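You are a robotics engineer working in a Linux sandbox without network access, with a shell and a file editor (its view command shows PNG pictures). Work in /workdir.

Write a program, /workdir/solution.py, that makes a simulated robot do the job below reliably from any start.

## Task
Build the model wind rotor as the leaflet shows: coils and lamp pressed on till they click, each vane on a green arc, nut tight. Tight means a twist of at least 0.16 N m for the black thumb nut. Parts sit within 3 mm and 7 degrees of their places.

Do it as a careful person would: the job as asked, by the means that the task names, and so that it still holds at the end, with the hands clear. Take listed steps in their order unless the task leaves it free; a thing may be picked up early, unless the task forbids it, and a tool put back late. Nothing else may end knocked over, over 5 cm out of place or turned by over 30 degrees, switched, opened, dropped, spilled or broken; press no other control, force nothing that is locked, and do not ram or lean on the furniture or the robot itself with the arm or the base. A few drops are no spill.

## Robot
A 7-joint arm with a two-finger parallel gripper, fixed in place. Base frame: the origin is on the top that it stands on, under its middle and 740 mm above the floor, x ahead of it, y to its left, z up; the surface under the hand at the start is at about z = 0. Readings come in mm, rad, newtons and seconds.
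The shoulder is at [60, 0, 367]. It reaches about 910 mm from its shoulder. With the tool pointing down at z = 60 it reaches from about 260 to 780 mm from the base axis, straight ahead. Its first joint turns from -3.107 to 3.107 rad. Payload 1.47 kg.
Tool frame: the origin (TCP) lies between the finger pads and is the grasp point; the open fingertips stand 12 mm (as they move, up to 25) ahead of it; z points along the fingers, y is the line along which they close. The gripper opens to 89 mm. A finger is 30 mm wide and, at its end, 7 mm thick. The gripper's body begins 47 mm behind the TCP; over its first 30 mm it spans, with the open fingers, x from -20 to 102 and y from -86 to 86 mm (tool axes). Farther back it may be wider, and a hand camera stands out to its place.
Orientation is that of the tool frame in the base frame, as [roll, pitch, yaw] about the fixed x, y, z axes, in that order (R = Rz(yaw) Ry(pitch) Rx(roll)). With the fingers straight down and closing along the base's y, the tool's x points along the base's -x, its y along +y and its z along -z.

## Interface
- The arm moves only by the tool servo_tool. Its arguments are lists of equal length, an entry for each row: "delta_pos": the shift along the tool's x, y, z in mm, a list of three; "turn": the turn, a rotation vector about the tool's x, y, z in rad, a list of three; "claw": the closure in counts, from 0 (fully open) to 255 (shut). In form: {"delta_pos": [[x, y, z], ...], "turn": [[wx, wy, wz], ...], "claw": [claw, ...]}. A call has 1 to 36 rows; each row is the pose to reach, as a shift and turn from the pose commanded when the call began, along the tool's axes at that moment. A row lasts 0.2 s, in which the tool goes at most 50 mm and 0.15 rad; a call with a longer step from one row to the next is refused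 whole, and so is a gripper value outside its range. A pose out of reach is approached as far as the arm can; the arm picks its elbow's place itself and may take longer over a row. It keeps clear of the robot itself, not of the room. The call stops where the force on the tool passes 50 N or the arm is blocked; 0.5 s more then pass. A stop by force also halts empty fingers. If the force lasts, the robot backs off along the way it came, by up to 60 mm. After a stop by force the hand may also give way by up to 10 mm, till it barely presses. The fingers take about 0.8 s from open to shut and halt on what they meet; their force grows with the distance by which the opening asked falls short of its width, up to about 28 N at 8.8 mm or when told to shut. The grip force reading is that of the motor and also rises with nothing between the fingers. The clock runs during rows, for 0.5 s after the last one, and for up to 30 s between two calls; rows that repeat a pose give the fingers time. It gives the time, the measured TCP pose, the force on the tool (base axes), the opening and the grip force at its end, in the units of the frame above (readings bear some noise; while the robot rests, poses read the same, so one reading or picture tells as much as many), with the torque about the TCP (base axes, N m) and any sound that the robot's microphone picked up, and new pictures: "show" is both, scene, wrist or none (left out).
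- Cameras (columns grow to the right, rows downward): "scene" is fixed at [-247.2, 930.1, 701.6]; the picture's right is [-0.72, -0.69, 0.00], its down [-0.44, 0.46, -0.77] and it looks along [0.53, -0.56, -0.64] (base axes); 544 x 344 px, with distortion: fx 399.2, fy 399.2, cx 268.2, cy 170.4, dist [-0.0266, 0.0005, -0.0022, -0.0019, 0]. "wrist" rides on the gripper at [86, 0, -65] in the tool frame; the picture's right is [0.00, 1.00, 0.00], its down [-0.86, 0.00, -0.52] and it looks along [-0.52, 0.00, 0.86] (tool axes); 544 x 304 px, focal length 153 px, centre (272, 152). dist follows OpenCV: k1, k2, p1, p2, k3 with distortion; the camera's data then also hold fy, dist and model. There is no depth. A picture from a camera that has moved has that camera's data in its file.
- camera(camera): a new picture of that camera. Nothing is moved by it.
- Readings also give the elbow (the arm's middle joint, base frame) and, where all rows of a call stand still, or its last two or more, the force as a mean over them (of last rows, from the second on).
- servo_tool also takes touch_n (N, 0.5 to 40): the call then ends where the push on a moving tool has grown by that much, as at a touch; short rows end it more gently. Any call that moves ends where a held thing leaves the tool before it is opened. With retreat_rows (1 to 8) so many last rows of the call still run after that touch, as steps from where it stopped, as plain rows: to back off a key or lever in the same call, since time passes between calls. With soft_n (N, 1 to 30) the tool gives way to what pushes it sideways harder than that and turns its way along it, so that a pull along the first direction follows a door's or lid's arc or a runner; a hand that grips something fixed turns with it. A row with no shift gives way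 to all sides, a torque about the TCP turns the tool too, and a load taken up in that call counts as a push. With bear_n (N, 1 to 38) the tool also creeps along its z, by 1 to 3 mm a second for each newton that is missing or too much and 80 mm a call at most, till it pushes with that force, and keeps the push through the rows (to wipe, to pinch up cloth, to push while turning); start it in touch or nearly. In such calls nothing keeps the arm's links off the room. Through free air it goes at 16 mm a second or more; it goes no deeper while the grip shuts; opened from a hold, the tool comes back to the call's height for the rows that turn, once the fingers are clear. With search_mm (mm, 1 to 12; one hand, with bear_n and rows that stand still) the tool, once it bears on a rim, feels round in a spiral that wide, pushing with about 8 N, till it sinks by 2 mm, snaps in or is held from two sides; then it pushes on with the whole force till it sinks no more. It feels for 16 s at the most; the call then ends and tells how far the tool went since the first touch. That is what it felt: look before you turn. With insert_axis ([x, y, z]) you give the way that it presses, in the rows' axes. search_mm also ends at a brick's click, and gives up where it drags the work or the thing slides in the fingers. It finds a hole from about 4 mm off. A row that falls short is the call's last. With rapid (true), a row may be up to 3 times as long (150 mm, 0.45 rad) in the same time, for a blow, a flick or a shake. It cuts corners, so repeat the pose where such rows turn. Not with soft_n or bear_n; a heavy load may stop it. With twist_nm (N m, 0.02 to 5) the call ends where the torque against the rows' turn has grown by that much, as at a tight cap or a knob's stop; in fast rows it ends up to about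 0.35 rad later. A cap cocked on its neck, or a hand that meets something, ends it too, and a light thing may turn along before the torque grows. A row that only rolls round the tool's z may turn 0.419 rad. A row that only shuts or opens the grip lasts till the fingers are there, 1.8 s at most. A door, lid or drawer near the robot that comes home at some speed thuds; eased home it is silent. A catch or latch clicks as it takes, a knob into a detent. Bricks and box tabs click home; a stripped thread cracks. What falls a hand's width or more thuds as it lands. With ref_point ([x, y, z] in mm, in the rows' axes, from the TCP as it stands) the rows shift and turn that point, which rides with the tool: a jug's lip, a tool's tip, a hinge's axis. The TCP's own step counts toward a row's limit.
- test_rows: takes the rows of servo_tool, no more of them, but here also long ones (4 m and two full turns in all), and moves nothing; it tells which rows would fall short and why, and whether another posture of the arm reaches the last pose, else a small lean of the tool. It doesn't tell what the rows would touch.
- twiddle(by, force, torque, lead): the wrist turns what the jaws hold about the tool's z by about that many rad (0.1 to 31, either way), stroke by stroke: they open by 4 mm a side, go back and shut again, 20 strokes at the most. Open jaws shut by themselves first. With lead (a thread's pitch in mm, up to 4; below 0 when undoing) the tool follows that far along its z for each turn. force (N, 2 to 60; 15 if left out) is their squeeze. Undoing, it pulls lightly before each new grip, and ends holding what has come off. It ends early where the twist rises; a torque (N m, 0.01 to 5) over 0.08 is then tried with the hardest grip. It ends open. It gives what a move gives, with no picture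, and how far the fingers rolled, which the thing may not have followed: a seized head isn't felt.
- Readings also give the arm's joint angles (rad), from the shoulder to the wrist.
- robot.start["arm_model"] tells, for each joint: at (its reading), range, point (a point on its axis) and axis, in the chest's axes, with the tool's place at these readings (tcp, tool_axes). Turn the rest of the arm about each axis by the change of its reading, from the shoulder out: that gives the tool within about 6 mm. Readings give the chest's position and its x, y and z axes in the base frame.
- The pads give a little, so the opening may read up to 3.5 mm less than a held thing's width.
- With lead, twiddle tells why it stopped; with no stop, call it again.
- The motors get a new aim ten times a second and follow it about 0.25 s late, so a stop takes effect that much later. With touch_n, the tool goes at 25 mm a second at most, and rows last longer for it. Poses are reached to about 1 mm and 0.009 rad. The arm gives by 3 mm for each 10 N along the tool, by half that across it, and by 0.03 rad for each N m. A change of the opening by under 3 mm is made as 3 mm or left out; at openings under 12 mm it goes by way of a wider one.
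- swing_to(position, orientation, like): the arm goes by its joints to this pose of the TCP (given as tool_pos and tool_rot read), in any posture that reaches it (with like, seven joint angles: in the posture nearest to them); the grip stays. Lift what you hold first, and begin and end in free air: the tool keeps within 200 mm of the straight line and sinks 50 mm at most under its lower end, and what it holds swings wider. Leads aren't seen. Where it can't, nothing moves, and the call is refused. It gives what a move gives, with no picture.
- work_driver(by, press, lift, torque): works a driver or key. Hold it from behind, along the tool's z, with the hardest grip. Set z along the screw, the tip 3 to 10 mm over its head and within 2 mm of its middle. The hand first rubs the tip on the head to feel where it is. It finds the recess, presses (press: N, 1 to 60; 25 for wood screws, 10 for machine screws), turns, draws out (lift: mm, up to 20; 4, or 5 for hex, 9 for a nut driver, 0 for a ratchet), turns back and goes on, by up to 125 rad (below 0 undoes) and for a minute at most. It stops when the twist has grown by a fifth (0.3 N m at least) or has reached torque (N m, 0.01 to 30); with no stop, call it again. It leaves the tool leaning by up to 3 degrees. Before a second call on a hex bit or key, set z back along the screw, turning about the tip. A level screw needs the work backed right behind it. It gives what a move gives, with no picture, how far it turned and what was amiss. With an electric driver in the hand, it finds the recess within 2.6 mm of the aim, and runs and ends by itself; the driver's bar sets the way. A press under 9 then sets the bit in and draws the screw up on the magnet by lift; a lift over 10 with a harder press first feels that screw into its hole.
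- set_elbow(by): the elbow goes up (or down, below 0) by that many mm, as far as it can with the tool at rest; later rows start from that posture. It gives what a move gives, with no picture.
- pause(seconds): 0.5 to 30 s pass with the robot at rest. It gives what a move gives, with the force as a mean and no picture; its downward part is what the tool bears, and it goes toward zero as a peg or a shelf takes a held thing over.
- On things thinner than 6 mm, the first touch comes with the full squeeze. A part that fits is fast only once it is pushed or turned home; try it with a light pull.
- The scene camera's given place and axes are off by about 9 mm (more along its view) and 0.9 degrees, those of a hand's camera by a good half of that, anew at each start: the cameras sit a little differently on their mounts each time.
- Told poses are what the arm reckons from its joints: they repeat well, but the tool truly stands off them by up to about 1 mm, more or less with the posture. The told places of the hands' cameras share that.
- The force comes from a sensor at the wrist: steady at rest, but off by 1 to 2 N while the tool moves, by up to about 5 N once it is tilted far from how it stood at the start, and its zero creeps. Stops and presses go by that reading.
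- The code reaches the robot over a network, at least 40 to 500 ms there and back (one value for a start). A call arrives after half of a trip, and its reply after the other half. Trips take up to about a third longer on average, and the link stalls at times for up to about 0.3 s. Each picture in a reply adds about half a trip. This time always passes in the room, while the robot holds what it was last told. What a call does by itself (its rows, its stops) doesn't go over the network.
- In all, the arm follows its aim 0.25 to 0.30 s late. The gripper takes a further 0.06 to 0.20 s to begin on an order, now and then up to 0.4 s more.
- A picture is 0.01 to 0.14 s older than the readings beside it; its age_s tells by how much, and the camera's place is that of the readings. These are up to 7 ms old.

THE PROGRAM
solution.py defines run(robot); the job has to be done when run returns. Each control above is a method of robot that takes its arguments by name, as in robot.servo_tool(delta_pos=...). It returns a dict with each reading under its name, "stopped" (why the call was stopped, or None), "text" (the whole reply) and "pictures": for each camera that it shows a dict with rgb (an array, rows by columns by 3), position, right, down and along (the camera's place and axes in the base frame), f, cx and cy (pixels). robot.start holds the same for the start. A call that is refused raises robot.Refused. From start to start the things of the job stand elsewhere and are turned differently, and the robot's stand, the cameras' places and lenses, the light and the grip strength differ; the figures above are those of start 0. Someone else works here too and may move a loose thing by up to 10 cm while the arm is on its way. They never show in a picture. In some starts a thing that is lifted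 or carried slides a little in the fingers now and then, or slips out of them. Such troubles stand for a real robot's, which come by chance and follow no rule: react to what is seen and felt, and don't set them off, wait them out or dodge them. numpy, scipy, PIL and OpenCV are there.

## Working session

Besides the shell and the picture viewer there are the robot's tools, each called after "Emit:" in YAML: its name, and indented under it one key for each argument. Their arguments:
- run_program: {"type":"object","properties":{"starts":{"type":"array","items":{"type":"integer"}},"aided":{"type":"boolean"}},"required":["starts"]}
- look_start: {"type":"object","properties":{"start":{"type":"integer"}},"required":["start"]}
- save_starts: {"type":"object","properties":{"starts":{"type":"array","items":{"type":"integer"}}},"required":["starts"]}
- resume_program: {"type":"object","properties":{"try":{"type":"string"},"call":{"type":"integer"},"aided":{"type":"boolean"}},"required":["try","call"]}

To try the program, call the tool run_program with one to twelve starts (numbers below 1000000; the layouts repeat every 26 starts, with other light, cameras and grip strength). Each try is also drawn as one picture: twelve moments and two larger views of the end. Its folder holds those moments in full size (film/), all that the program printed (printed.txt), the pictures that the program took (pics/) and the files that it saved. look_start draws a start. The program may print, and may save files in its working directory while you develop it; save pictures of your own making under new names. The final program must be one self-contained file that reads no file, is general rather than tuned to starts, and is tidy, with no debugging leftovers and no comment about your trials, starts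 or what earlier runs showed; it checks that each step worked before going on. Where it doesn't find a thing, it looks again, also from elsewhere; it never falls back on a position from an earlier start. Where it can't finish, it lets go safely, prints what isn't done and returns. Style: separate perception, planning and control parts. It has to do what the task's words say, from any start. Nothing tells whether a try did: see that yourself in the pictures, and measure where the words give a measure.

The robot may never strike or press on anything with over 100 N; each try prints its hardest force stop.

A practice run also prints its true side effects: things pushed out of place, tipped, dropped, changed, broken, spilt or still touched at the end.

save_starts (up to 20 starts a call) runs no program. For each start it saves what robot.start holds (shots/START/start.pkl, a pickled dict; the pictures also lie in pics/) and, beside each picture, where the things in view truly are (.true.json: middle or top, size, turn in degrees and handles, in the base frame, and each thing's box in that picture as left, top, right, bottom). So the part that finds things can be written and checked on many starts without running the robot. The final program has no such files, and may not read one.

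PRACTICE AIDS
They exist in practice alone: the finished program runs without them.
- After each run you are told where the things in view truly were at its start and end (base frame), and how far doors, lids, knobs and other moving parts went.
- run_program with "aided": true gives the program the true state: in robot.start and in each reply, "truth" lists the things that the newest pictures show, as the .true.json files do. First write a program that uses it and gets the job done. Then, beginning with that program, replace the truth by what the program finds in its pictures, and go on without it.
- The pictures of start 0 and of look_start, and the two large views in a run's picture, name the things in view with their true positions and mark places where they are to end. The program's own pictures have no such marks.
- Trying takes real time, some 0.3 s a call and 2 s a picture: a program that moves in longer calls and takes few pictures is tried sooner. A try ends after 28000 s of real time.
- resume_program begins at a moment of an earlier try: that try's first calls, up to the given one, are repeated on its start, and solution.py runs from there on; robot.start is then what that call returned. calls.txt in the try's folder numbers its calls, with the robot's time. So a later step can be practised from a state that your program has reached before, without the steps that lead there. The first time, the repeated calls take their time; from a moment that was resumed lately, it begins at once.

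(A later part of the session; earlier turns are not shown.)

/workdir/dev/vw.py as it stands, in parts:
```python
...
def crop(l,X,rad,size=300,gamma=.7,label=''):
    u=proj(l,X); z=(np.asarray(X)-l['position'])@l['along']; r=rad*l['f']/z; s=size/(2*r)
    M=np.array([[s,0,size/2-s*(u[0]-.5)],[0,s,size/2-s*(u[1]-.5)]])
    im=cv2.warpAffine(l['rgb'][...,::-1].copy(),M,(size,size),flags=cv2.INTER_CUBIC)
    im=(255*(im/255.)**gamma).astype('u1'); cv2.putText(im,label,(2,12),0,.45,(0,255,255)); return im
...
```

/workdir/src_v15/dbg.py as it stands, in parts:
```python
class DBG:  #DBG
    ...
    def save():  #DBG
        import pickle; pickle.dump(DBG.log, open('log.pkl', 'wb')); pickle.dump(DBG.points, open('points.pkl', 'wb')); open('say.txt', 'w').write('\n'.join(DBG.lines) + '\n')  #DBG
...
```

View /tmp/ends045.png

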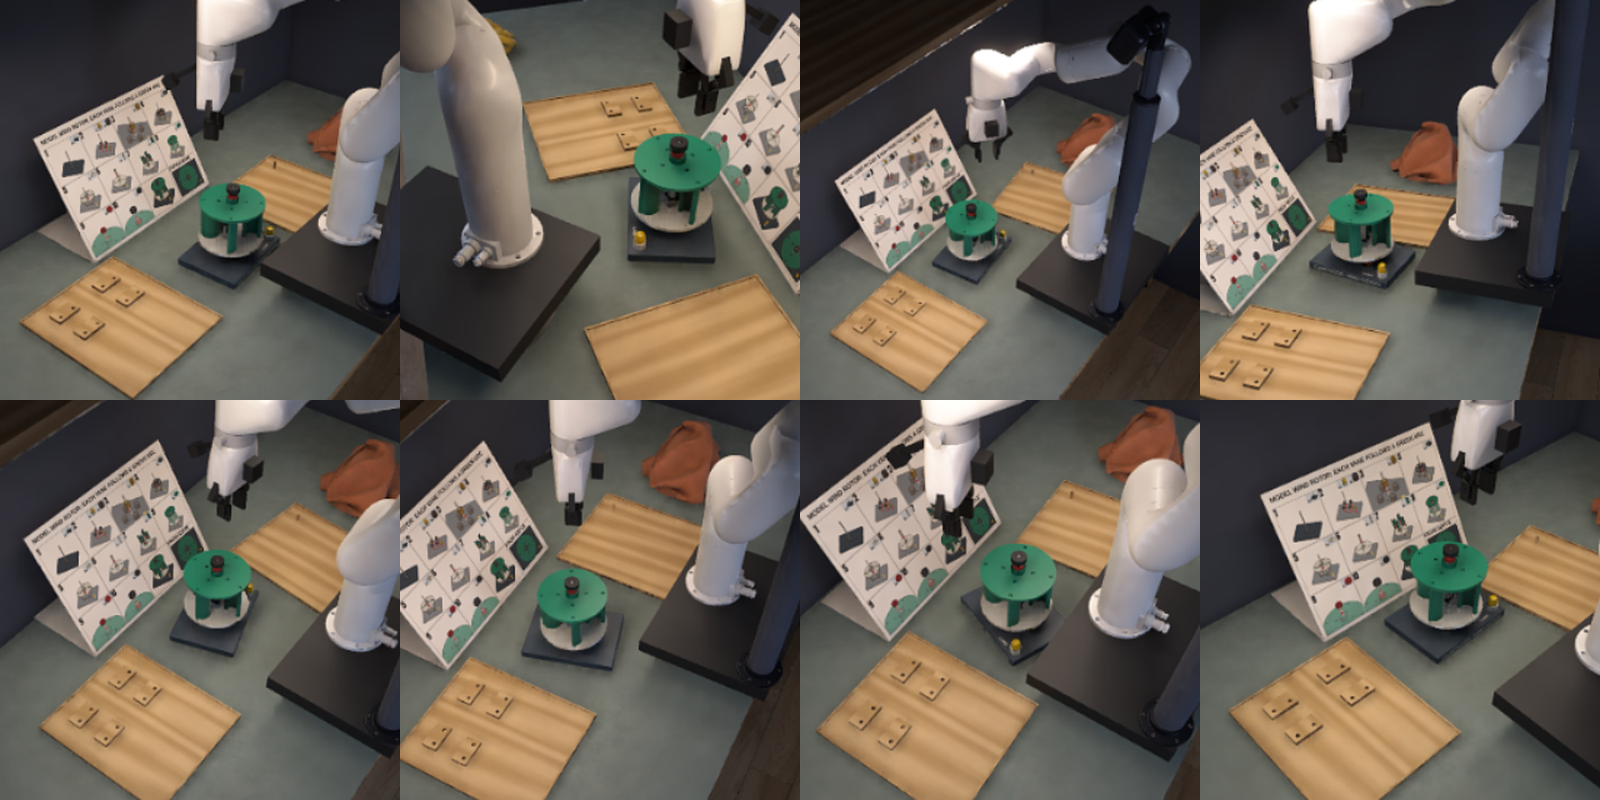

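Emit:
run_program:
  starts: [200,202,203,204,205,206,207,234]

```text
start 200: the program ran to its end; ended at 1600 s after 1060 calls; force stops 0; side effects: none; picture: runs/046_start200/film.png
truly, at the start (base frame, mm): rotor base middle [338.0, 111.0, 92.0], turned 27.0 degrees; brass bearing middle [265.0, 485.0, 17.0], turned -90.0 degrees; black magnet disc middle [293.0, -323.0, 20.0], turned -88.0 degrees; white rotor plate middle [213.0, -202.0, 15.0], turned -88.0 degrees; green rotor plate middle [365.0, -197.0, 15.0], turned -88.0 degrees; spacer tube middle [421.0, -319.0, 41.0], turned 50.0 degrees; red collar middle [265.0, 425.0, 11.0], turned -90.0 degrees; rotor vane middle [410.0, 506.0, 18.0], turned 97.0 degrees; rotor vane middle [293.0, 365.0, 16.0], turned -30.0 degrees; rotor vane middle [316.0, 535.0, 19.0], turned -41.0 degrees; rotor vane middle [355.0, 262.0, 20.0], turned -163.0 degrees; copper coil middle [68.0, 464.0, 9.0], turned 107.0 degrees; copper coil middle [197.0, 460.0, 15.0], turned -60.0 degrees; copper coil middle [116.0, 390.0, 9.0], turned -42.0 degrees; copper coil middle [115.0, 332.0, 9.0], turned -163.0 degrees; yellow signal lamp middle [381.0, 334.0, 16.0], turned 1.0 degrees
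truly, at the end (base frame, mm): rotor base middle [338.0, 111.0, 92.0], turned 27.0 degrees; white rotor plate middle [339.0, 112.0, 60.0], turned 28.0 degrees; green rotor plate middle [339.0, 111.0, 151.0], turned -62.0 degrees; red collar middle [338.0, 111.0, 165.0], turned -88.0 degrees; rotor vane middle [301.0, 86.0, 100.0], turned 28.0 degrees; rotor vane middle [378.0, 138.0, 100.0], turned 27.0 degrees; rotor vane middle [313.0, 150.0, 100.0], turned 119.0 degrees; rotor vane middle [365.0, 74.0, 100.0], turned 117.0 degrees; yellow signal lamp middle [435.0, 99.0, 39.0], turned -139.0 degrees; black thumb nut middle [338.0, 111.0, 178.0], turned -107.0 degrees; leaflet middle [585.0, 90.0, 133.0], turned -90.0 degrees; disc board middle [290.0, -255.0, 13.0], turned -88.0 degrees
Setback: a part was not where it had been
The rotor is built.

start 202: the program ran to its end; ended at 2034 s after 1330 calls; force stops 0; side effects: none; picture: runs/046_start202/film.png
truly, at the start (base frame, mm): rotor base middle [313.0, 98.0, 92.0], turned 87.0 degrees; brass bearing middle [265.0, 485.0, 17.0], turned -90.0 degrees; black magnet disc middle [291.0, -317.0, 20.0], turned -79.0 degrees; white rotor plate middle [194.0, -210.0, 15.0], turned -79.0 degrees; green rotor plate middle [343.0, -182.0, 15.0], turned -79.0 degrees; spacer tube middle [413.0, -300.0, 41.0], turned 40.0 degrees; red collar middle [265.0, 425.0, 11.0], turned -90.0 degrees; rotor vane middle [482.0, 418.0, 18.0], turned 142.0 degrees; rotor vane middle [389.0, 407.0, 20.0], turned 148.0 degrees; rotor vane middle [375.0, 521.0, 13.0], turned -93.0 degrees; rotor vane middle [318.0, 279.0, 19.0], turned 37.0 degrees; copper coil middle [78.0, 523.0, 9.0], turned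 64.0 degrees; copper coil middle [139.0, 464.0, 9.0], turned 41.0 degrees; copper coil middle [109.0, 299.0, 9.0], turned -163.0 degrees; copper coil middle [204.0, 384.0, 15.0], turned -50.0 degrees; yellow signal lamp middle [427.0, 392.0, 17.0], turned -90.0 degrees
truly, at the end (base frame, mm): rotor base middle [313.0, 98.0, 92.0], turned 87.0 degrees; white rotor plate middle [312.0, 98.0, 60.0], turned 114.0 degrees; green rotor plate middle [312.0, 98.0, 151.0], turned -67.0 degrees; rotor vane middle [289.0, 139.0, 100.0], turned 113.0 degrees; rotor vane middle [352.0, 121.0, 100.0], turned -156.0 degrees; rotor vane middle [272.0, 76.0, 100.0], turned -156.0 degrees; yellow signal lamp middle [372.0, 175.0, 39.0], turned 62.0 degrees; black thumb nut middle [313.0, 98.0, 178.0], turned -69.0 degrees; leaflet middle [592.0, 81.0, 133.0], turned -89.0 degrees; vane board middle [315.0, 395.0, 7.0], turned -90.0 degrees
Setback: a part slipped out of the fingers
Setback: a part slipped out of the fingers
The rotor is built.

start 203: the program ran to its end; ended at 1573 s after 1042 calls; force stops 0; side effects: none; picture: runs/046_start203/film.png
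truly, at the start (base frame, mm): rotor base middle [329.0, 56.0, 92.0], turned 85.0 degrees; brass bearing middle [271.0, 499.0, 17.0], turned -122.0 degrees; black magnet disc middle [315.0, -283.0, 20.0], turned -90.0 degrees; white rotor plate middle [239.0, -160.0, 15.0], turned -90.0 degrees; green rotor plate middle [391.0, -160.0, 15.0], turned -90.0 degrees; spacer tube middle [396.0, -361.0, 35.0], turned -137.0 degrees; red collar middle [265.0, 429.0, 11.0], turned -91.0 degrees; rotor vane middle [311.0, 529.0, 20.0], turned 10.0 degrees; rotor vane middle [273.0, 311.0, 16.0], turned 109.0 degrees; rotor vane middle [403.0, 548.0, 17.0], turned 23.0 degrees; rotor vane middle [366.0, 240.0, 17.0], turned 136.0 degrees; copper coil middle [187.0, 446.0, 15.0], turned 104.0 degrees; copper coil middle [119.0, 491.0, 9.0], turned 172.0 degrees; copper coil middle [119.0, 302.0, 9.0], turned 76.0 degrees; copper coil middle [91.0, 376.0, 9.0], turned -9.0 degrees; yellow signal lamp middle [330.0, 290.0, 16.0], turned -3.0 degrees
truly, at the end (base frame, mm): rotor base middle [329.0, 56.0, 92.0], turned 85.0 degrees; white rotor plate middle [330.0, 56.0, 60.0], turned -83.0 degrees; green rotor plate middle [329.0, 56.0, 151.0], turned -83.0 degrees; red collar middle [329.0, 57.0, 165.0], turned -135.0 degrees; rotor vane middle [285.0, 46.0, 100.0], turned 8.0 degrees; rotor vane middle [374.0, 67.0, 100.0], turned -172.0 degrees; rotor vane middle [319.0, 101.0, 100.0], turned 98.0 degrees; yellow signal lamp middle [391.0, 131.0, 39.0], turned 74.0 degrees; black thumb nut middle [329.0, 56.0, 178.0], turned -85.0 degrees; leaflet middle [585.0, 90.0, 133.0], turned -90.0 degrees; disc board middle [315.0, -215.0, 13.0], turned -90.0 degrees
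Setback: the coil is no longer where it was
The rotor is built.

start 204: the program ran to its end; ended at 1601 s after 1091 calls; force stops 0; side effects: none; picture: runs/046_start204/film.png
truly, at the start (base frame, mm): rotor base middle [333.0, 110.0, 92.0], turned -1.0 degrees; brass bearing middle [281.0, 476.0, 17.0], turned 155.0 degrees; black magnet disc middle [269.0, -324.0, 20.0], turned -99.0 degrees; white rotor plate middle [212.0, -191.0, 15.0], turned -99.0 degrees; green rotor plate middle [363.0, -214.0, 15.0], turned -99.0 degrees; spacer tube middle [381.0, -338.0, 41.0], turned 11.0 degrees; red collar middle [265.0, 425.0, 11.0], turned -90.0 degrees; rotor vane middle [324.0, 560.0, 10.0], turned -86.0 degrees; rotor vane middle [377.0, 257.0, 13.0], turned -89.0 degrees; rotor vane middle [422.0, 383.0, 21.0], turned -177.0 degrees; rotor vane middle [323.0, 334.0, 23.0], turned 80.0 degrees; copper coil middle [16.0, 488.0, 9.0], turned 17.0 degrees; copper coil middle [57.0, 412.0, 9.0], turned -86.0 degrees; copper coil middle [52.0, 322.0, 9.0], turned -157.0 degrees; copper coil middle [183.0, 380.0, 15.0], turned 58.0 degrees; yellow signal lamp middle [301.0, 306.0, 16.0], turned 95.0 degrees
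truly, at the end (base frame, mm): rotor base middle [331.0, 110.0, 92.0], turned -1.0 degrees; white rotor plate middle [330.0, 111.0, 60.0], turned -75.0 degrees; green rotor plate middle [330.0, 110.0, 151.0], turned -75.0 degrees; red collar middle [331.0, 111.0, 165.0], turned 172.0 degrees; rotor vane middle [347.0, 68.0, 100.0], turned 104.0 degrees; rotor vane middle [286.0, 94.0, 100.0], turned -165.0 degrees; rotor vane middle [313.0, 154.0, 100.0], turned -75.0 degrees; rotor vane middle [373.0, 127.0, 100.0], turned -165.0 degrees; copper coil middle [358.0, 136.0, 31.0], turned -124.0 degrees; copper coil middle [305.0, 137.0, 31.0], turned -159.0 degrees; copper coil middle [304.0, 85.0, 31.0], turned -27.0 degrees; yellow signal lamp middle [410.0, 53.0, 39.0], turned 91.0 degrees; black thumb nut middle [331.0, 110.0, 178.0], turned -147.0 degrees; leaflet middle [585.0, 90.0, 133.0], turned -90.0 degrees; vane board middle [316.0, 395.0, 7.0], turned -90.0 degrees
The rotor is built.

start 205: the program ran to its end; ended at 2140 s after 1187 calls; force stops 0; side effects: none; picture: runs/046_start205/film.png
truly, at the start (base frame, mm): rotor base middle [340.0, 90.0, 92.0], turned -90.0 degrees; brass bearing middle [265.0, 485.0, 17.0], turned -90.0 degrees; black magnet disc middle [302.0, -320.0, 20.0], turned -81.0 degrees; white rotor plate middle [207.0, -210.0, 15.0], turned -81.0 degrees; green rotor plate middle [357.0, -186.0, 15.0], turned -81.0 degrees; spacer tube middle [423.0, -348.0, 41.0], turned 32.0 degrees; red collar middle [284.0, 545.0, 5.0], turned 23.0 degrees; rotor vane middle [386.0, 527.0, 13.0], turned -101.0 degrees; rotor vane middle [424.0, 227.0, 10.0], turned -78.0 degrees; rotor vane middle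 [411.0, 401.0, 16.0], turned 96.0 degrees; rotor vane middle [332.0, 234.0, 10.0], turned 87.0 degrees; copper coil middle [210.0, 458.0, 15.0], turned -174.0 degrees; copper coil middle [69.0, 458.0, 9.0], turned 110.0 degrees; copper coil middle [104.0, 292.0, 9.0], turned -62.0 degrees; copper coil middle [55.0, 286.0, 9.0], turned -92.0 degrees; yellow signal lamp middle [293.0, 322.0, 16.0], turned 107.0 degrees
truly, at the end (base frame, mm): rotor base middle [340.0, 90.0, 92.0], turned -90.0 degrees; white rotor plate middle [340.0, 90.0, 60.0], turned 11.0 degrees; green rotor plate middle [340.0, 90.0, 151.0], turned 11.0 degrees; rotor vane middle [326.0, 134.0, 100.0], turned 101.0 degrees; rotor vane middle [296.0, 76.0, 100.0], turned -168.0 degrees; rotor vane middle [384.0, 104.0, 100.0], turned -168.0 degrees; yellow signal lamp middle [285.0, 10.0, 39.0], turned 30.0 degrees; black thumb nut middle [340.0, 90.0, 178.0], turned 155.0 degrees; leaflet middle [591.0, 107.0, 133.0], turned -90.0 degrees; disc board middle [291.0, -253.0, 13.0], turned -81.0 degrees
Setback: a part slipped out of the fingers
Setback: a part slipped out of the fingers
The rotor is built.

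start 206: the program ran to its end; ended at 1555 s after 1004 calls; force stops 0; side effects: none; picture: runs/046_start206/film.png
truly, at the start (base frame, mm): rotor base middle [337.0, -115.0, 92.0], turned -49.0 degrees; brass bearing middle [566.0, 191.0, 17.0], turned -135.0 degrees; black magnet disc middle [5.0, -397.0, 20.0], turned -130.0 degrees; white rotor plate middle [25.0, -254.0, 15.0], turned -130.0 degrees; green rotor plate middle [142.0, -351.0, 15.0], turned -130.0 degrees; spacer tube middle [79.0, -481.0, 41.0], turned -130.0 degrees; red collar middle [523.0, 148.0, 11.0], turned -135.0 degrees; rotor vane middle [708.0, 126.0, 18.0], turned 88.0 degrees; rotor vane middle [489.0, -26.0, 18.0], turned -105.0 degrees; rotor vane middle [646.0, 78.0, 24.0], turned 44.0 degrees; rotor vane middle [496.0, -120.0, 10.0], turned 55.0 degrees; copper coil middle [458.0, 341.0, 9.0], turned -71.0 degrees; copper coil middle [380.0, 270.0, 9.0], turned 149.0 degrees; copper coil middle [405.0, 125.0, 15.0], turned -174.0 degrees; copper coil middle [217.0, 215.0, 9.0], turned -143.0 degrees; yellow signal lamp middle [484.0, 46.0, 16.0], turned 50.0 degrees
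truly, at the end (base frame, mm): rotor base middle [337.0, -115.0, 92.0], turned -49.0 degrees; black magnet disc middle [337.0, -115.0, 57.0], turned -36.0 degrees; white rotor plate middle [337.0, -114.0, 60.0], turned -37.0 degrees; green rotor plate middle [338.0, -115.0, 151.0], turned -37.0 degrees; red collar middle [337.0, -115.0, 165.0], turned -169.0 degrees; rotor vane middle [361.0, -75.0, 100.0], turned -128.0 degrees; rotor vane middle [377.0, -139.0, 100.0], turned -38.0 degrees; rotor vane middle [298.0, -91.0, 100.0], turned -37.0 degrees; yellow signal lamp middle [347.0, -212.0, 39.0], turned 148.0 degrees; black thumb nut middle [337.0, -115.0, 178.0], turned 125.0 degrees; leaflet middle [512.0, -315.0, 133.0], turned -135.0 degrees; vane board middle [537.0, 92.0, 7.0], turned -135.0 degrees
The rotor is built.

start 207: the program ran to its end; ended at 3884 s after 2470 calls; force stops 0; side effects: none; picture: runs/046_start207/film.png
truly, at the start (base frame, mm): rotor base middle [266.0, -157.0, 92.0], turned -93.0 degrees; brass bearing middle [264.0, 314.0, 17.0], turned -21.0 degrees; black magnet disc middle [282.0, -505.0, 20.0], turned -89.0 degrees; white rotor plate middle [204.0, -383.0, 15.0], turned -89.0 degrees; green rotor plate middle [356.0, -381.0, 15.0], turned -89.0 degrees; spacer tube middle [371.0, -538.0, 41.0], turned 27.0 degrees; red collar middle [265.0, 225.0, 11.0], turned -90.0 degrees; rotor vane middle [426.0, 224.0, 29.0], turned 90.0 degrees; rotor vane middle [275.0, 98.0, 16.0], turned -72.0 degrees; rotor vane middle [387.0, 311.0, 19.0], turned -41.0 degrees; rotor vane middle [478.0, 192.0, 15.0], turned 157.0 degrees; copper coil middle [218.0, 306.0, 15.0], turned -46.0 degrees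; copper coil middle [187.0, 166.0, 15.0], turned -51.0 degrees; copper coil middle [199.0, 40.0, 9.0], turned 3.0 degrees; yellow signal lamp middle [433.0, 196.0, 16.0], turned 30.0 degrees; black thumb nut middle [380.0, 84.0, 14.0], turned 170.0 degrees
truly, at the end (base frame, mm): rotor base middle [266.0, -157.0, 92.0], turned -93.0 degrees; black magnet disc middle [266.0, -157.0, 57.0], turned -88.0 degrees; white rotor plate middle [267.0, -156.0, 60.0], turned 2.0 degrees; green rotor plate middle [356.0, -381.0, 15.0], turned -89.0 degrees; spacer tube middle [266.0, -157.0, 106.0], turned 16.0 degrees; red collar middle [264.0, 225.0, 11.0], turned -90.0 degrees; rotor vane middle [273.0, -202.0, 100.0], turned -88.0 degrees; rotor vane middle [221.0, -162.0, 100.0], turned 3.0 degrees; rotor vane middle [211.0, -203.0, 33.0], turned 49.0 degrees; rotor vane middle [313.0, -150.0, 100.0], turned 1.0 degrees; yellow signal lamp middle [206.0, -233.0, 39.0], turned -72.0 degrees; black thumb nut middle [379.0, 84.0, 14.0], turned 170.0 degrees; disc board middle [280.0, -437.0, 13.0], turned -89.0 degrees; leaflet middle [586.0, -42.0, 133.0], turned -90.0 degrees
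Setback: a part was not where it had been
Setback: a part slipped out of the fingers
Setback: a part was not where it had been
Setback: a part slipped out of the fingers
Setback: a part was not where it had been
Setback: the fingers missed the vane
Setback: the vane is no longer where it was
Setback: the fingers missed the vane
Setback: the fingers missed the vane
Setback: the vane is no longer where it was
Setback: the fingers met something on their way to the vane
Setback: the vane is no longer where it was
Setback: the vane is no longer where it was
Setback: the fingers missed the vane
Setback: the vane wasn't found
Setback: the vane is no longer where it was
Setback: the vane wasn't found
Setback: a part was not where it had been
Setback: the vane wasn't found
Setback: there is no place to look from
Giving up: there is no place to look from
Not built in: vane, green plate, collar, thumb nut.

start 234: the program ran to its end; ended at 1930 s after 1097 calls; force stops 0; side effects: none; picture: runs/046_start234/film.png
truly, at the start (base frame, mm): rotor base middle [327.0, 267.0, 92.0], turned -4.0 degrees; brass bearing middle [262.0, 701.0, 17.0], turned 134.0 degrees; black magnet disc middle [305.0, -91.0, 20.0], turned -87.0 degrees; white rotor plate middle [223.0, 28.0, 15.0], turned -87.0 degrees; green rotor plate middle [375.0, 35.0, 15.0], turned -87.0 degrees; spacer tube middle [398.0, -136.0, 41.0], turned 166.0 degrees; red collar middle [268.0, 659.0, 11.0], turned 167.0 degrees; rotor vane middle [329.0, 715.0, 18.0], turned 74.0 degrees; rotor vane middle [394.0, 447.0, 18.0], turned 27.0 degrees; rotor vane middle [477.0, 725.0, 15.0], turned -91.0 degrees; rotor vane middle [435.0, 601.0, 18.0], turned -94.0 degrees; copper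 coil middle [91.0, 649.0, 9.0], turned 85.0 degrees; copper coil middle [214.0, 672.0, 15.0], turned 37.0 degrees; copper coil middle [183.0, 566.0, 15.0], turned 12.0 degrees; copper coil middle [200.0, 505.0, 15.0], turned 90.0 degrees; yellow signal lamp middle [286.0, 479.0, 16.0], turned 86.0 degrees
truly, at the end (base frame, mm): rotor base middle [327.0, 267.0, 92.0], turned -4.0 degrees; white rotor plate middle [326.0, 267.0, 60.0], turned -49.0 degrees; green rotor plate middle [326.0, 267.0, 151.0], turned -49.0 degrees; red collar middle [327.0, 267.0, 165.0], turned 56.0 degrees; rotor vane middle [358.0, 301.0, 100.0], turned 41.0 degrees; rotor vane middle [292.0, 298.0, 100.0], turned -48.0 degrees; rotor vane middle [360.0, 235.0, 100.0], turned -49.0 degrees; yellow signal lamp middle [403.0, 206.0, 39.0], turned -107.0 degrees; black thumb nut middle [327.0, 267.0, 178.0], turned 63.0 degrees; disc board middle [302.0, -23.0, 13.0], turned -87.0 degrees; leaflet middle [580.0, 216.0, 133.0], turned -92.0 degrees
The rotor is built.
```

View /workdir/runs/046_start207/film.png

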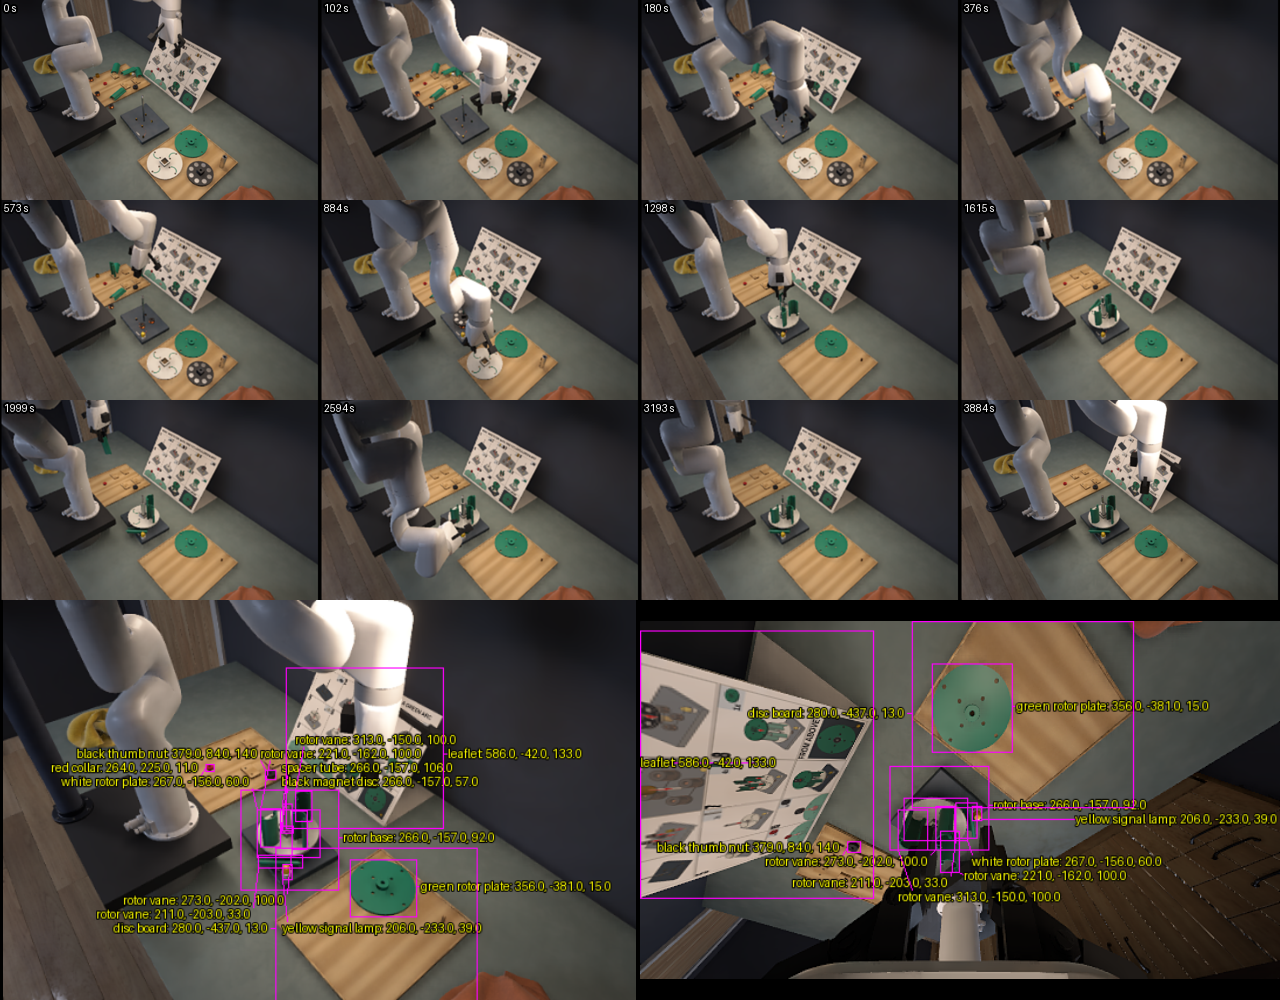

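```bash
cd /workdir; ls runs/046_start207 runs/046_start207/film; ls runs/046_start207/pics | wc -l; head -c 1500 runs/046_start207/calls.txt; grep -n -i -E "left the tool|thud|stopped" runs/046_start207/calls.txt | cut -c1-200 | head -30
```

```text
runs/046_start207:
calls.txt
film
film.png
pics
printed.txt
solution.py

runs/046_start207/film:
00_0s.png
01_102s.png
02_180s.png
03_376s.png
04_573s.png
05_884s.png
06_1298s.png
07_1615s.png
08_1999s.png
09_2594s.png
10_3193s.png
11_3884s.png
974
1 0.0 s camera
2 2.6 s swing_to
3 4.6 s swing_to
4 6.6 s swing_to
5 6.7 s test_rows
6 6.7 s camera
7 8.2 s swing_to
8 8.2 s test_rows
9 8.3 s camera
10 9.6 s swing_to
11 9.6 s test_rows
12 9.7 s camera
13 11.8 s swing_to
14 11.8 s test_rows
15 11.9 s camera
16 13.2 s swing_to
17 13.2 s test_rows
18 13.3 s camera
19 15.4 s swing_to
20 15.4 s test_rows
21 15.5 s camera
22 17.6 s swing_to
23 17.6 s test_rows
24 17.7 s camera
25 19.0 s swing_to
26 19.0 s test_rows
27 19.1 s camera
28 21.3 s swing_to
29 21.3 s test_rows
30 21.4 s camera
31 22.6 s swing_to
32 22.7 s test_rows
33 22.7 s camera
34 54.5 s swing_to
35 57.5 s swing_to
36 59.2 s swing_to
37 59.2 s test_rows
38 63.0 s servo_tool
39 63.1 s camera
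40 63.1 s test_rows
41 66.2 s servo_tool
42 66.2 s camera
43 68.9 s swing_to
44 69.0 s test_rows
45 69.1 s camera
46 71.9 s swing_to
47 71.9 s test_rows
48 72.0 s camera
49 102.2 s swing_to
50 103.5 s swing_to
51 103.6 s test_rows
52 103.6 s camera
53 107.1 s swing_to
54 110.2 s swing_to
55 110.3 s test_rows
56 110.3 s camera
57 113.0 s swing_to
58 113.1 s test_rows
59 113.2 s camera
60 115.4 s swing_to
61 116.8 s swing_to
62 116.9 s test_rows
63 116.9 s camera
64 120.4 s swing_to
65 120.5 s test_rows
66 120.5 s camera
67 131.5 s swing_to
68 132.9 s swing_to
69 134.2 s swing_to
70 136.4 s swing_to
71 136.4 s test_rows
72 136.5 s camera
73 139.3 s swing_to
74 139.3 s test_rows
75 139.4 s camera
76 144.7 s swing_to
77 144.8 s test_rows
78 144.8 s camera
79 147.5 s swing_to
80 147.5 
```

```bash
cd /workdir && ls runs/046_start207/pics | head -6; awk '$2>1540 && $2<1760 && $4!="test_rows"' runs/046_start207/calls.txt | awk '{printf "%s:%s:%s ", $1,$2,substr($4,1,5)}' | head -c 3500; python3 - <<'E'
from PIL import Image
W=Image.new('RGB',(1600,800))
import glob
fs=sorted(glob.glob('/workdir/runs/046_start207/film/*.png'))
for i,k in enumerate((6,7,8,11)):
    im=Image.open(fs[k]).convert('RGB'); w,h=im.size
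    print(w,h)
    im=im.crop((int(w*.33),int(h*.40),int(w*.60),int(h*.40)+int(w*.27))).resize((400,400),Image.LANCZOS)
    W.paste(im,(i*400,0))
W.crop((0,0,1600,400)).save('/tmp/a.png')
E
```

```text
000_scene.json
000_scene.png
000_wrist.json
000_wrist.png
001_wrist.json
001_wrist.png
1063:1540.6:swing 1065:1540.7:camer 1067:1549.6:servo 1068:1549.6:camer 1069:1552.1:swing 1070:1554.4:swing 1072:1554.5:camer 1073:1560.5:servo 1074:1563.8:swing 1076:1563.9:camer 1077:1566.6:swing 1079:1566.7:camer 1080:1575.3:swing 1082:1575.4:camer 1083:1577.5:swing 1085:1577.6:camer 1086:1579.1:swing 1088:1579.2:camer 1089:1581.3:swing 1091:1581.4:camer 1092:1582.7:swing 1094:1582.8:camer 1095:1584.3:swing 1097:1584.4:camer 1098:1586.5:swing 1100:1586.6:camer 1101:1587.9:swing 1103:1588.0:camer 1104:1590.1:swing 1106:1590.2:camer 1107:1591.7:swing 1109:1591.8:camer 1110:1614.7:swing 1111:1616.9:swing 1112:1619.0:swing 1114:1619.1:camer 1115:1620.3:servo 1116:1623.0:swing 1118:1623.0:camer 1119:1630.3:servo 1120:1632.5:swing 1122:1632.7:camer 1123:1635.5:swing 1124:1638.2:swing 1126:1638.3:camer 1127:1651.8:swing 1128:1654.8:swing 1130:1654.9:camer 1131:1656.8:servo 1132:1659.5:swing 1134:1659.5:camer 1135:1668.7:servo 1136:1671.4:swing 1137:1674.0:swing 1140:1674.1:camer 1141:1675.0:servo 1142:1675.8:servo 1143:1676.6:servo 1144:1679.0:servo 1145:1680.4:servo 1146:1682.1:servo 1147:1684.1:servo 1148:1685.5:servo 1149:1686.7:servo 1150:1687.9:servo 1151:1689.2:swing 1152:1690.4:swing 1154:1690.5:camer 1155:1693.2:swing 1157:1693.3:camer 1158:1712.3:swing 1159:1713.9:swing 1161:1714.0:camer 1162:1716.4:swing 1163:1718.8:swing 1165:1718.9:camer 1166:1724.7:servo 1167:1725.8:servo 1168:1728.8:swing 1169:1731.6:swing 1171:1733.5:servo 1173:1733.6:camer 1174:1734.7:servo 1175:1735.5:servo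 1176:1737.7:servo 1177:1739.0:servo 1178:1740.8:servo 1179:1742.4:servo 1180:1745.2:swing 1181:1747.5:swing 1183:1750.2:servo 1184:1751.4:servo 1185:1751.5:camer 1187:1753.1:servo 1188:1755.0:servo 1189:1756.2:servo 1190:1757.2:servo 1191:1758.0:servo 640 400
640 400
640 400
640 400
```

View /tmp/a.png

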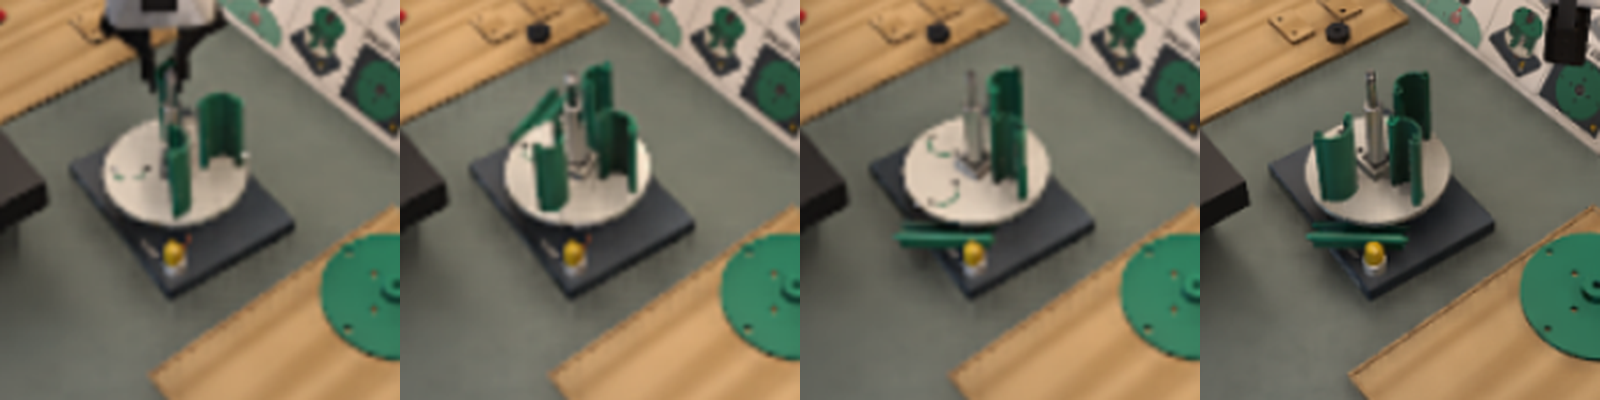

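```bash
cd /workdir && cat runs/046_start207/pics/200_wrist.json | head -c 600; echo; python3 - <<'E'
from PIL import Image, ImageDraw
import glob,json
calls=[l.split() for l in open('/workdir/runs/046_start207/calls.txt')]
cams=[(int(c[0]),float(c[1])) for c in calls if c[3]=='camera']
fs=sorted(glob.glob('/workdir/runs/046_start207/pics/*_wrist.png'))[1:]
print(len(cams),len(fs))
sel=[(c,f) for c,f in zip(cams,fs) if 1400<c[1]<2010]
print(len(sel))
def sheet(sel,name):
    n=len(sel); cols=5; w,h=320,179
    W=Image.new('RGB',(cols*w,((n+cols-1)//cols)*h))
    for i,(c,f) in enumerate(sel):
        im=Image.open(f).convert('RGB').resize((w,h),Image.LANCZOS)
        ImageDraw.Draw(im).text((3,3),f"{f.split('/')[-1][:3]} t={c[1]:.0f}",fill=(255,255,0))
        W.paste(im,((i%cols)*w,(i//cols)*h))
    W.save(name)
sheet(sel[:35],'/tmp/s1.png'); sheet(sel[35:70],'/tmp/s2.png')
E
```

```text
485 485
66cat: runs/046_start207/pics/200_wrist.json: No such file or directory
```

View /tmp/s1.png

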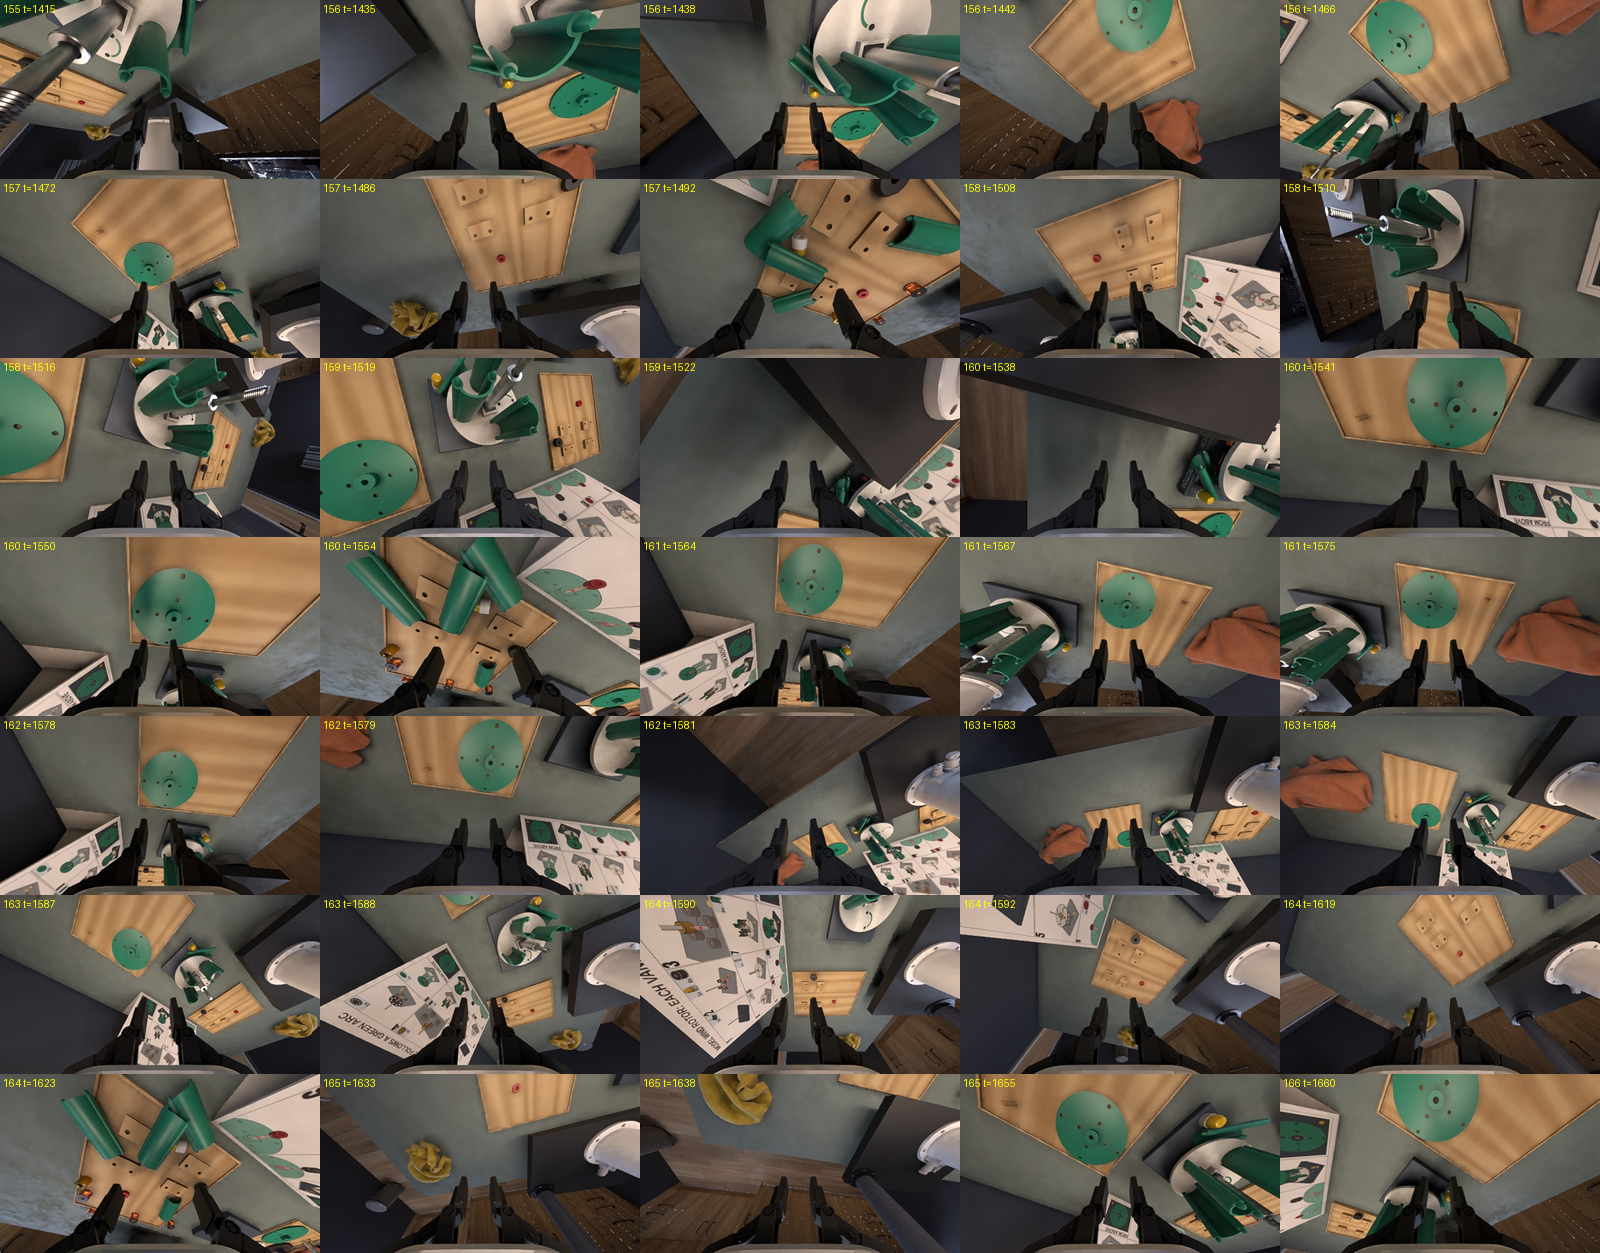

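View /tmp/s2.png

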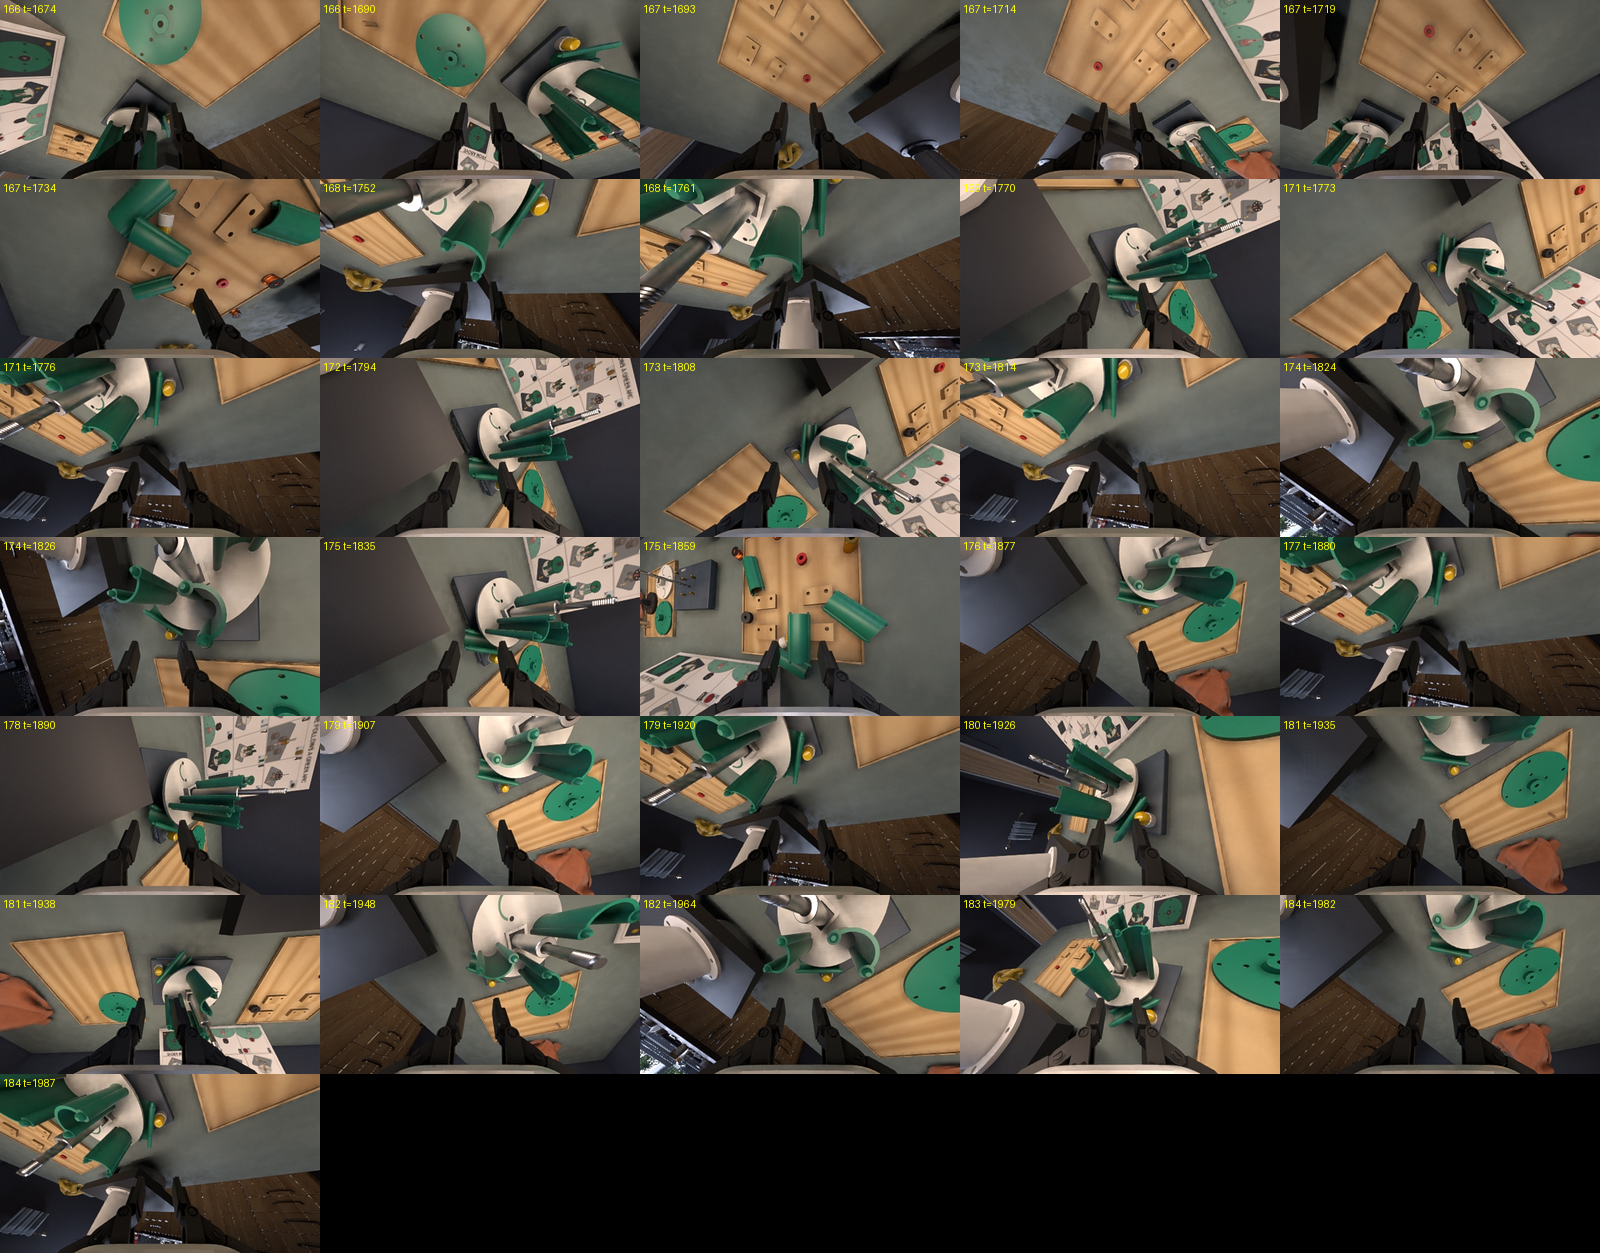

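```bash
cd /workdir && python3 - <<'E'
from PIL import Image, ImageDraw
import glob,json
calls={int(l.split()[0]):float(l.split()[1]) for l in open('/workdir/runs/046_start207/calls.txt')}
fs={int(f.split('/')[-1].split('_')[0]):f for f in glob.glob('/workdir/runs/046_start207/pics/*_wrist.png')}
sel=[(k,calls[k],fs[k]) for k in sorted(fs) if k in calls and 1420<calls[k]<2010]
print(len(sel))
def sheet(sel,name):
    n=len(sel); cols=5; w,h=320,179
    W=Image.new('RGB',(cols*w,((n+cols-1)//cols)*h))
    for i,(k,t,f) in enumerate(sel):
        im=Image.open(f).convert('RGB').resize((w,h),Image.LANCZOS)
        ImageDraw.Draw(im).text((3,3),f"{k} t={t:.0f}",fill=(255,255,0))
        W.paste(im,((i%cols)*w,(i//cols)*h))
    W.save(name)
sheet(sel[:35],'/tmp/s1.png'); sheet(sel[35:70],'/tmp/s2.png')
E
```

```text
65
```

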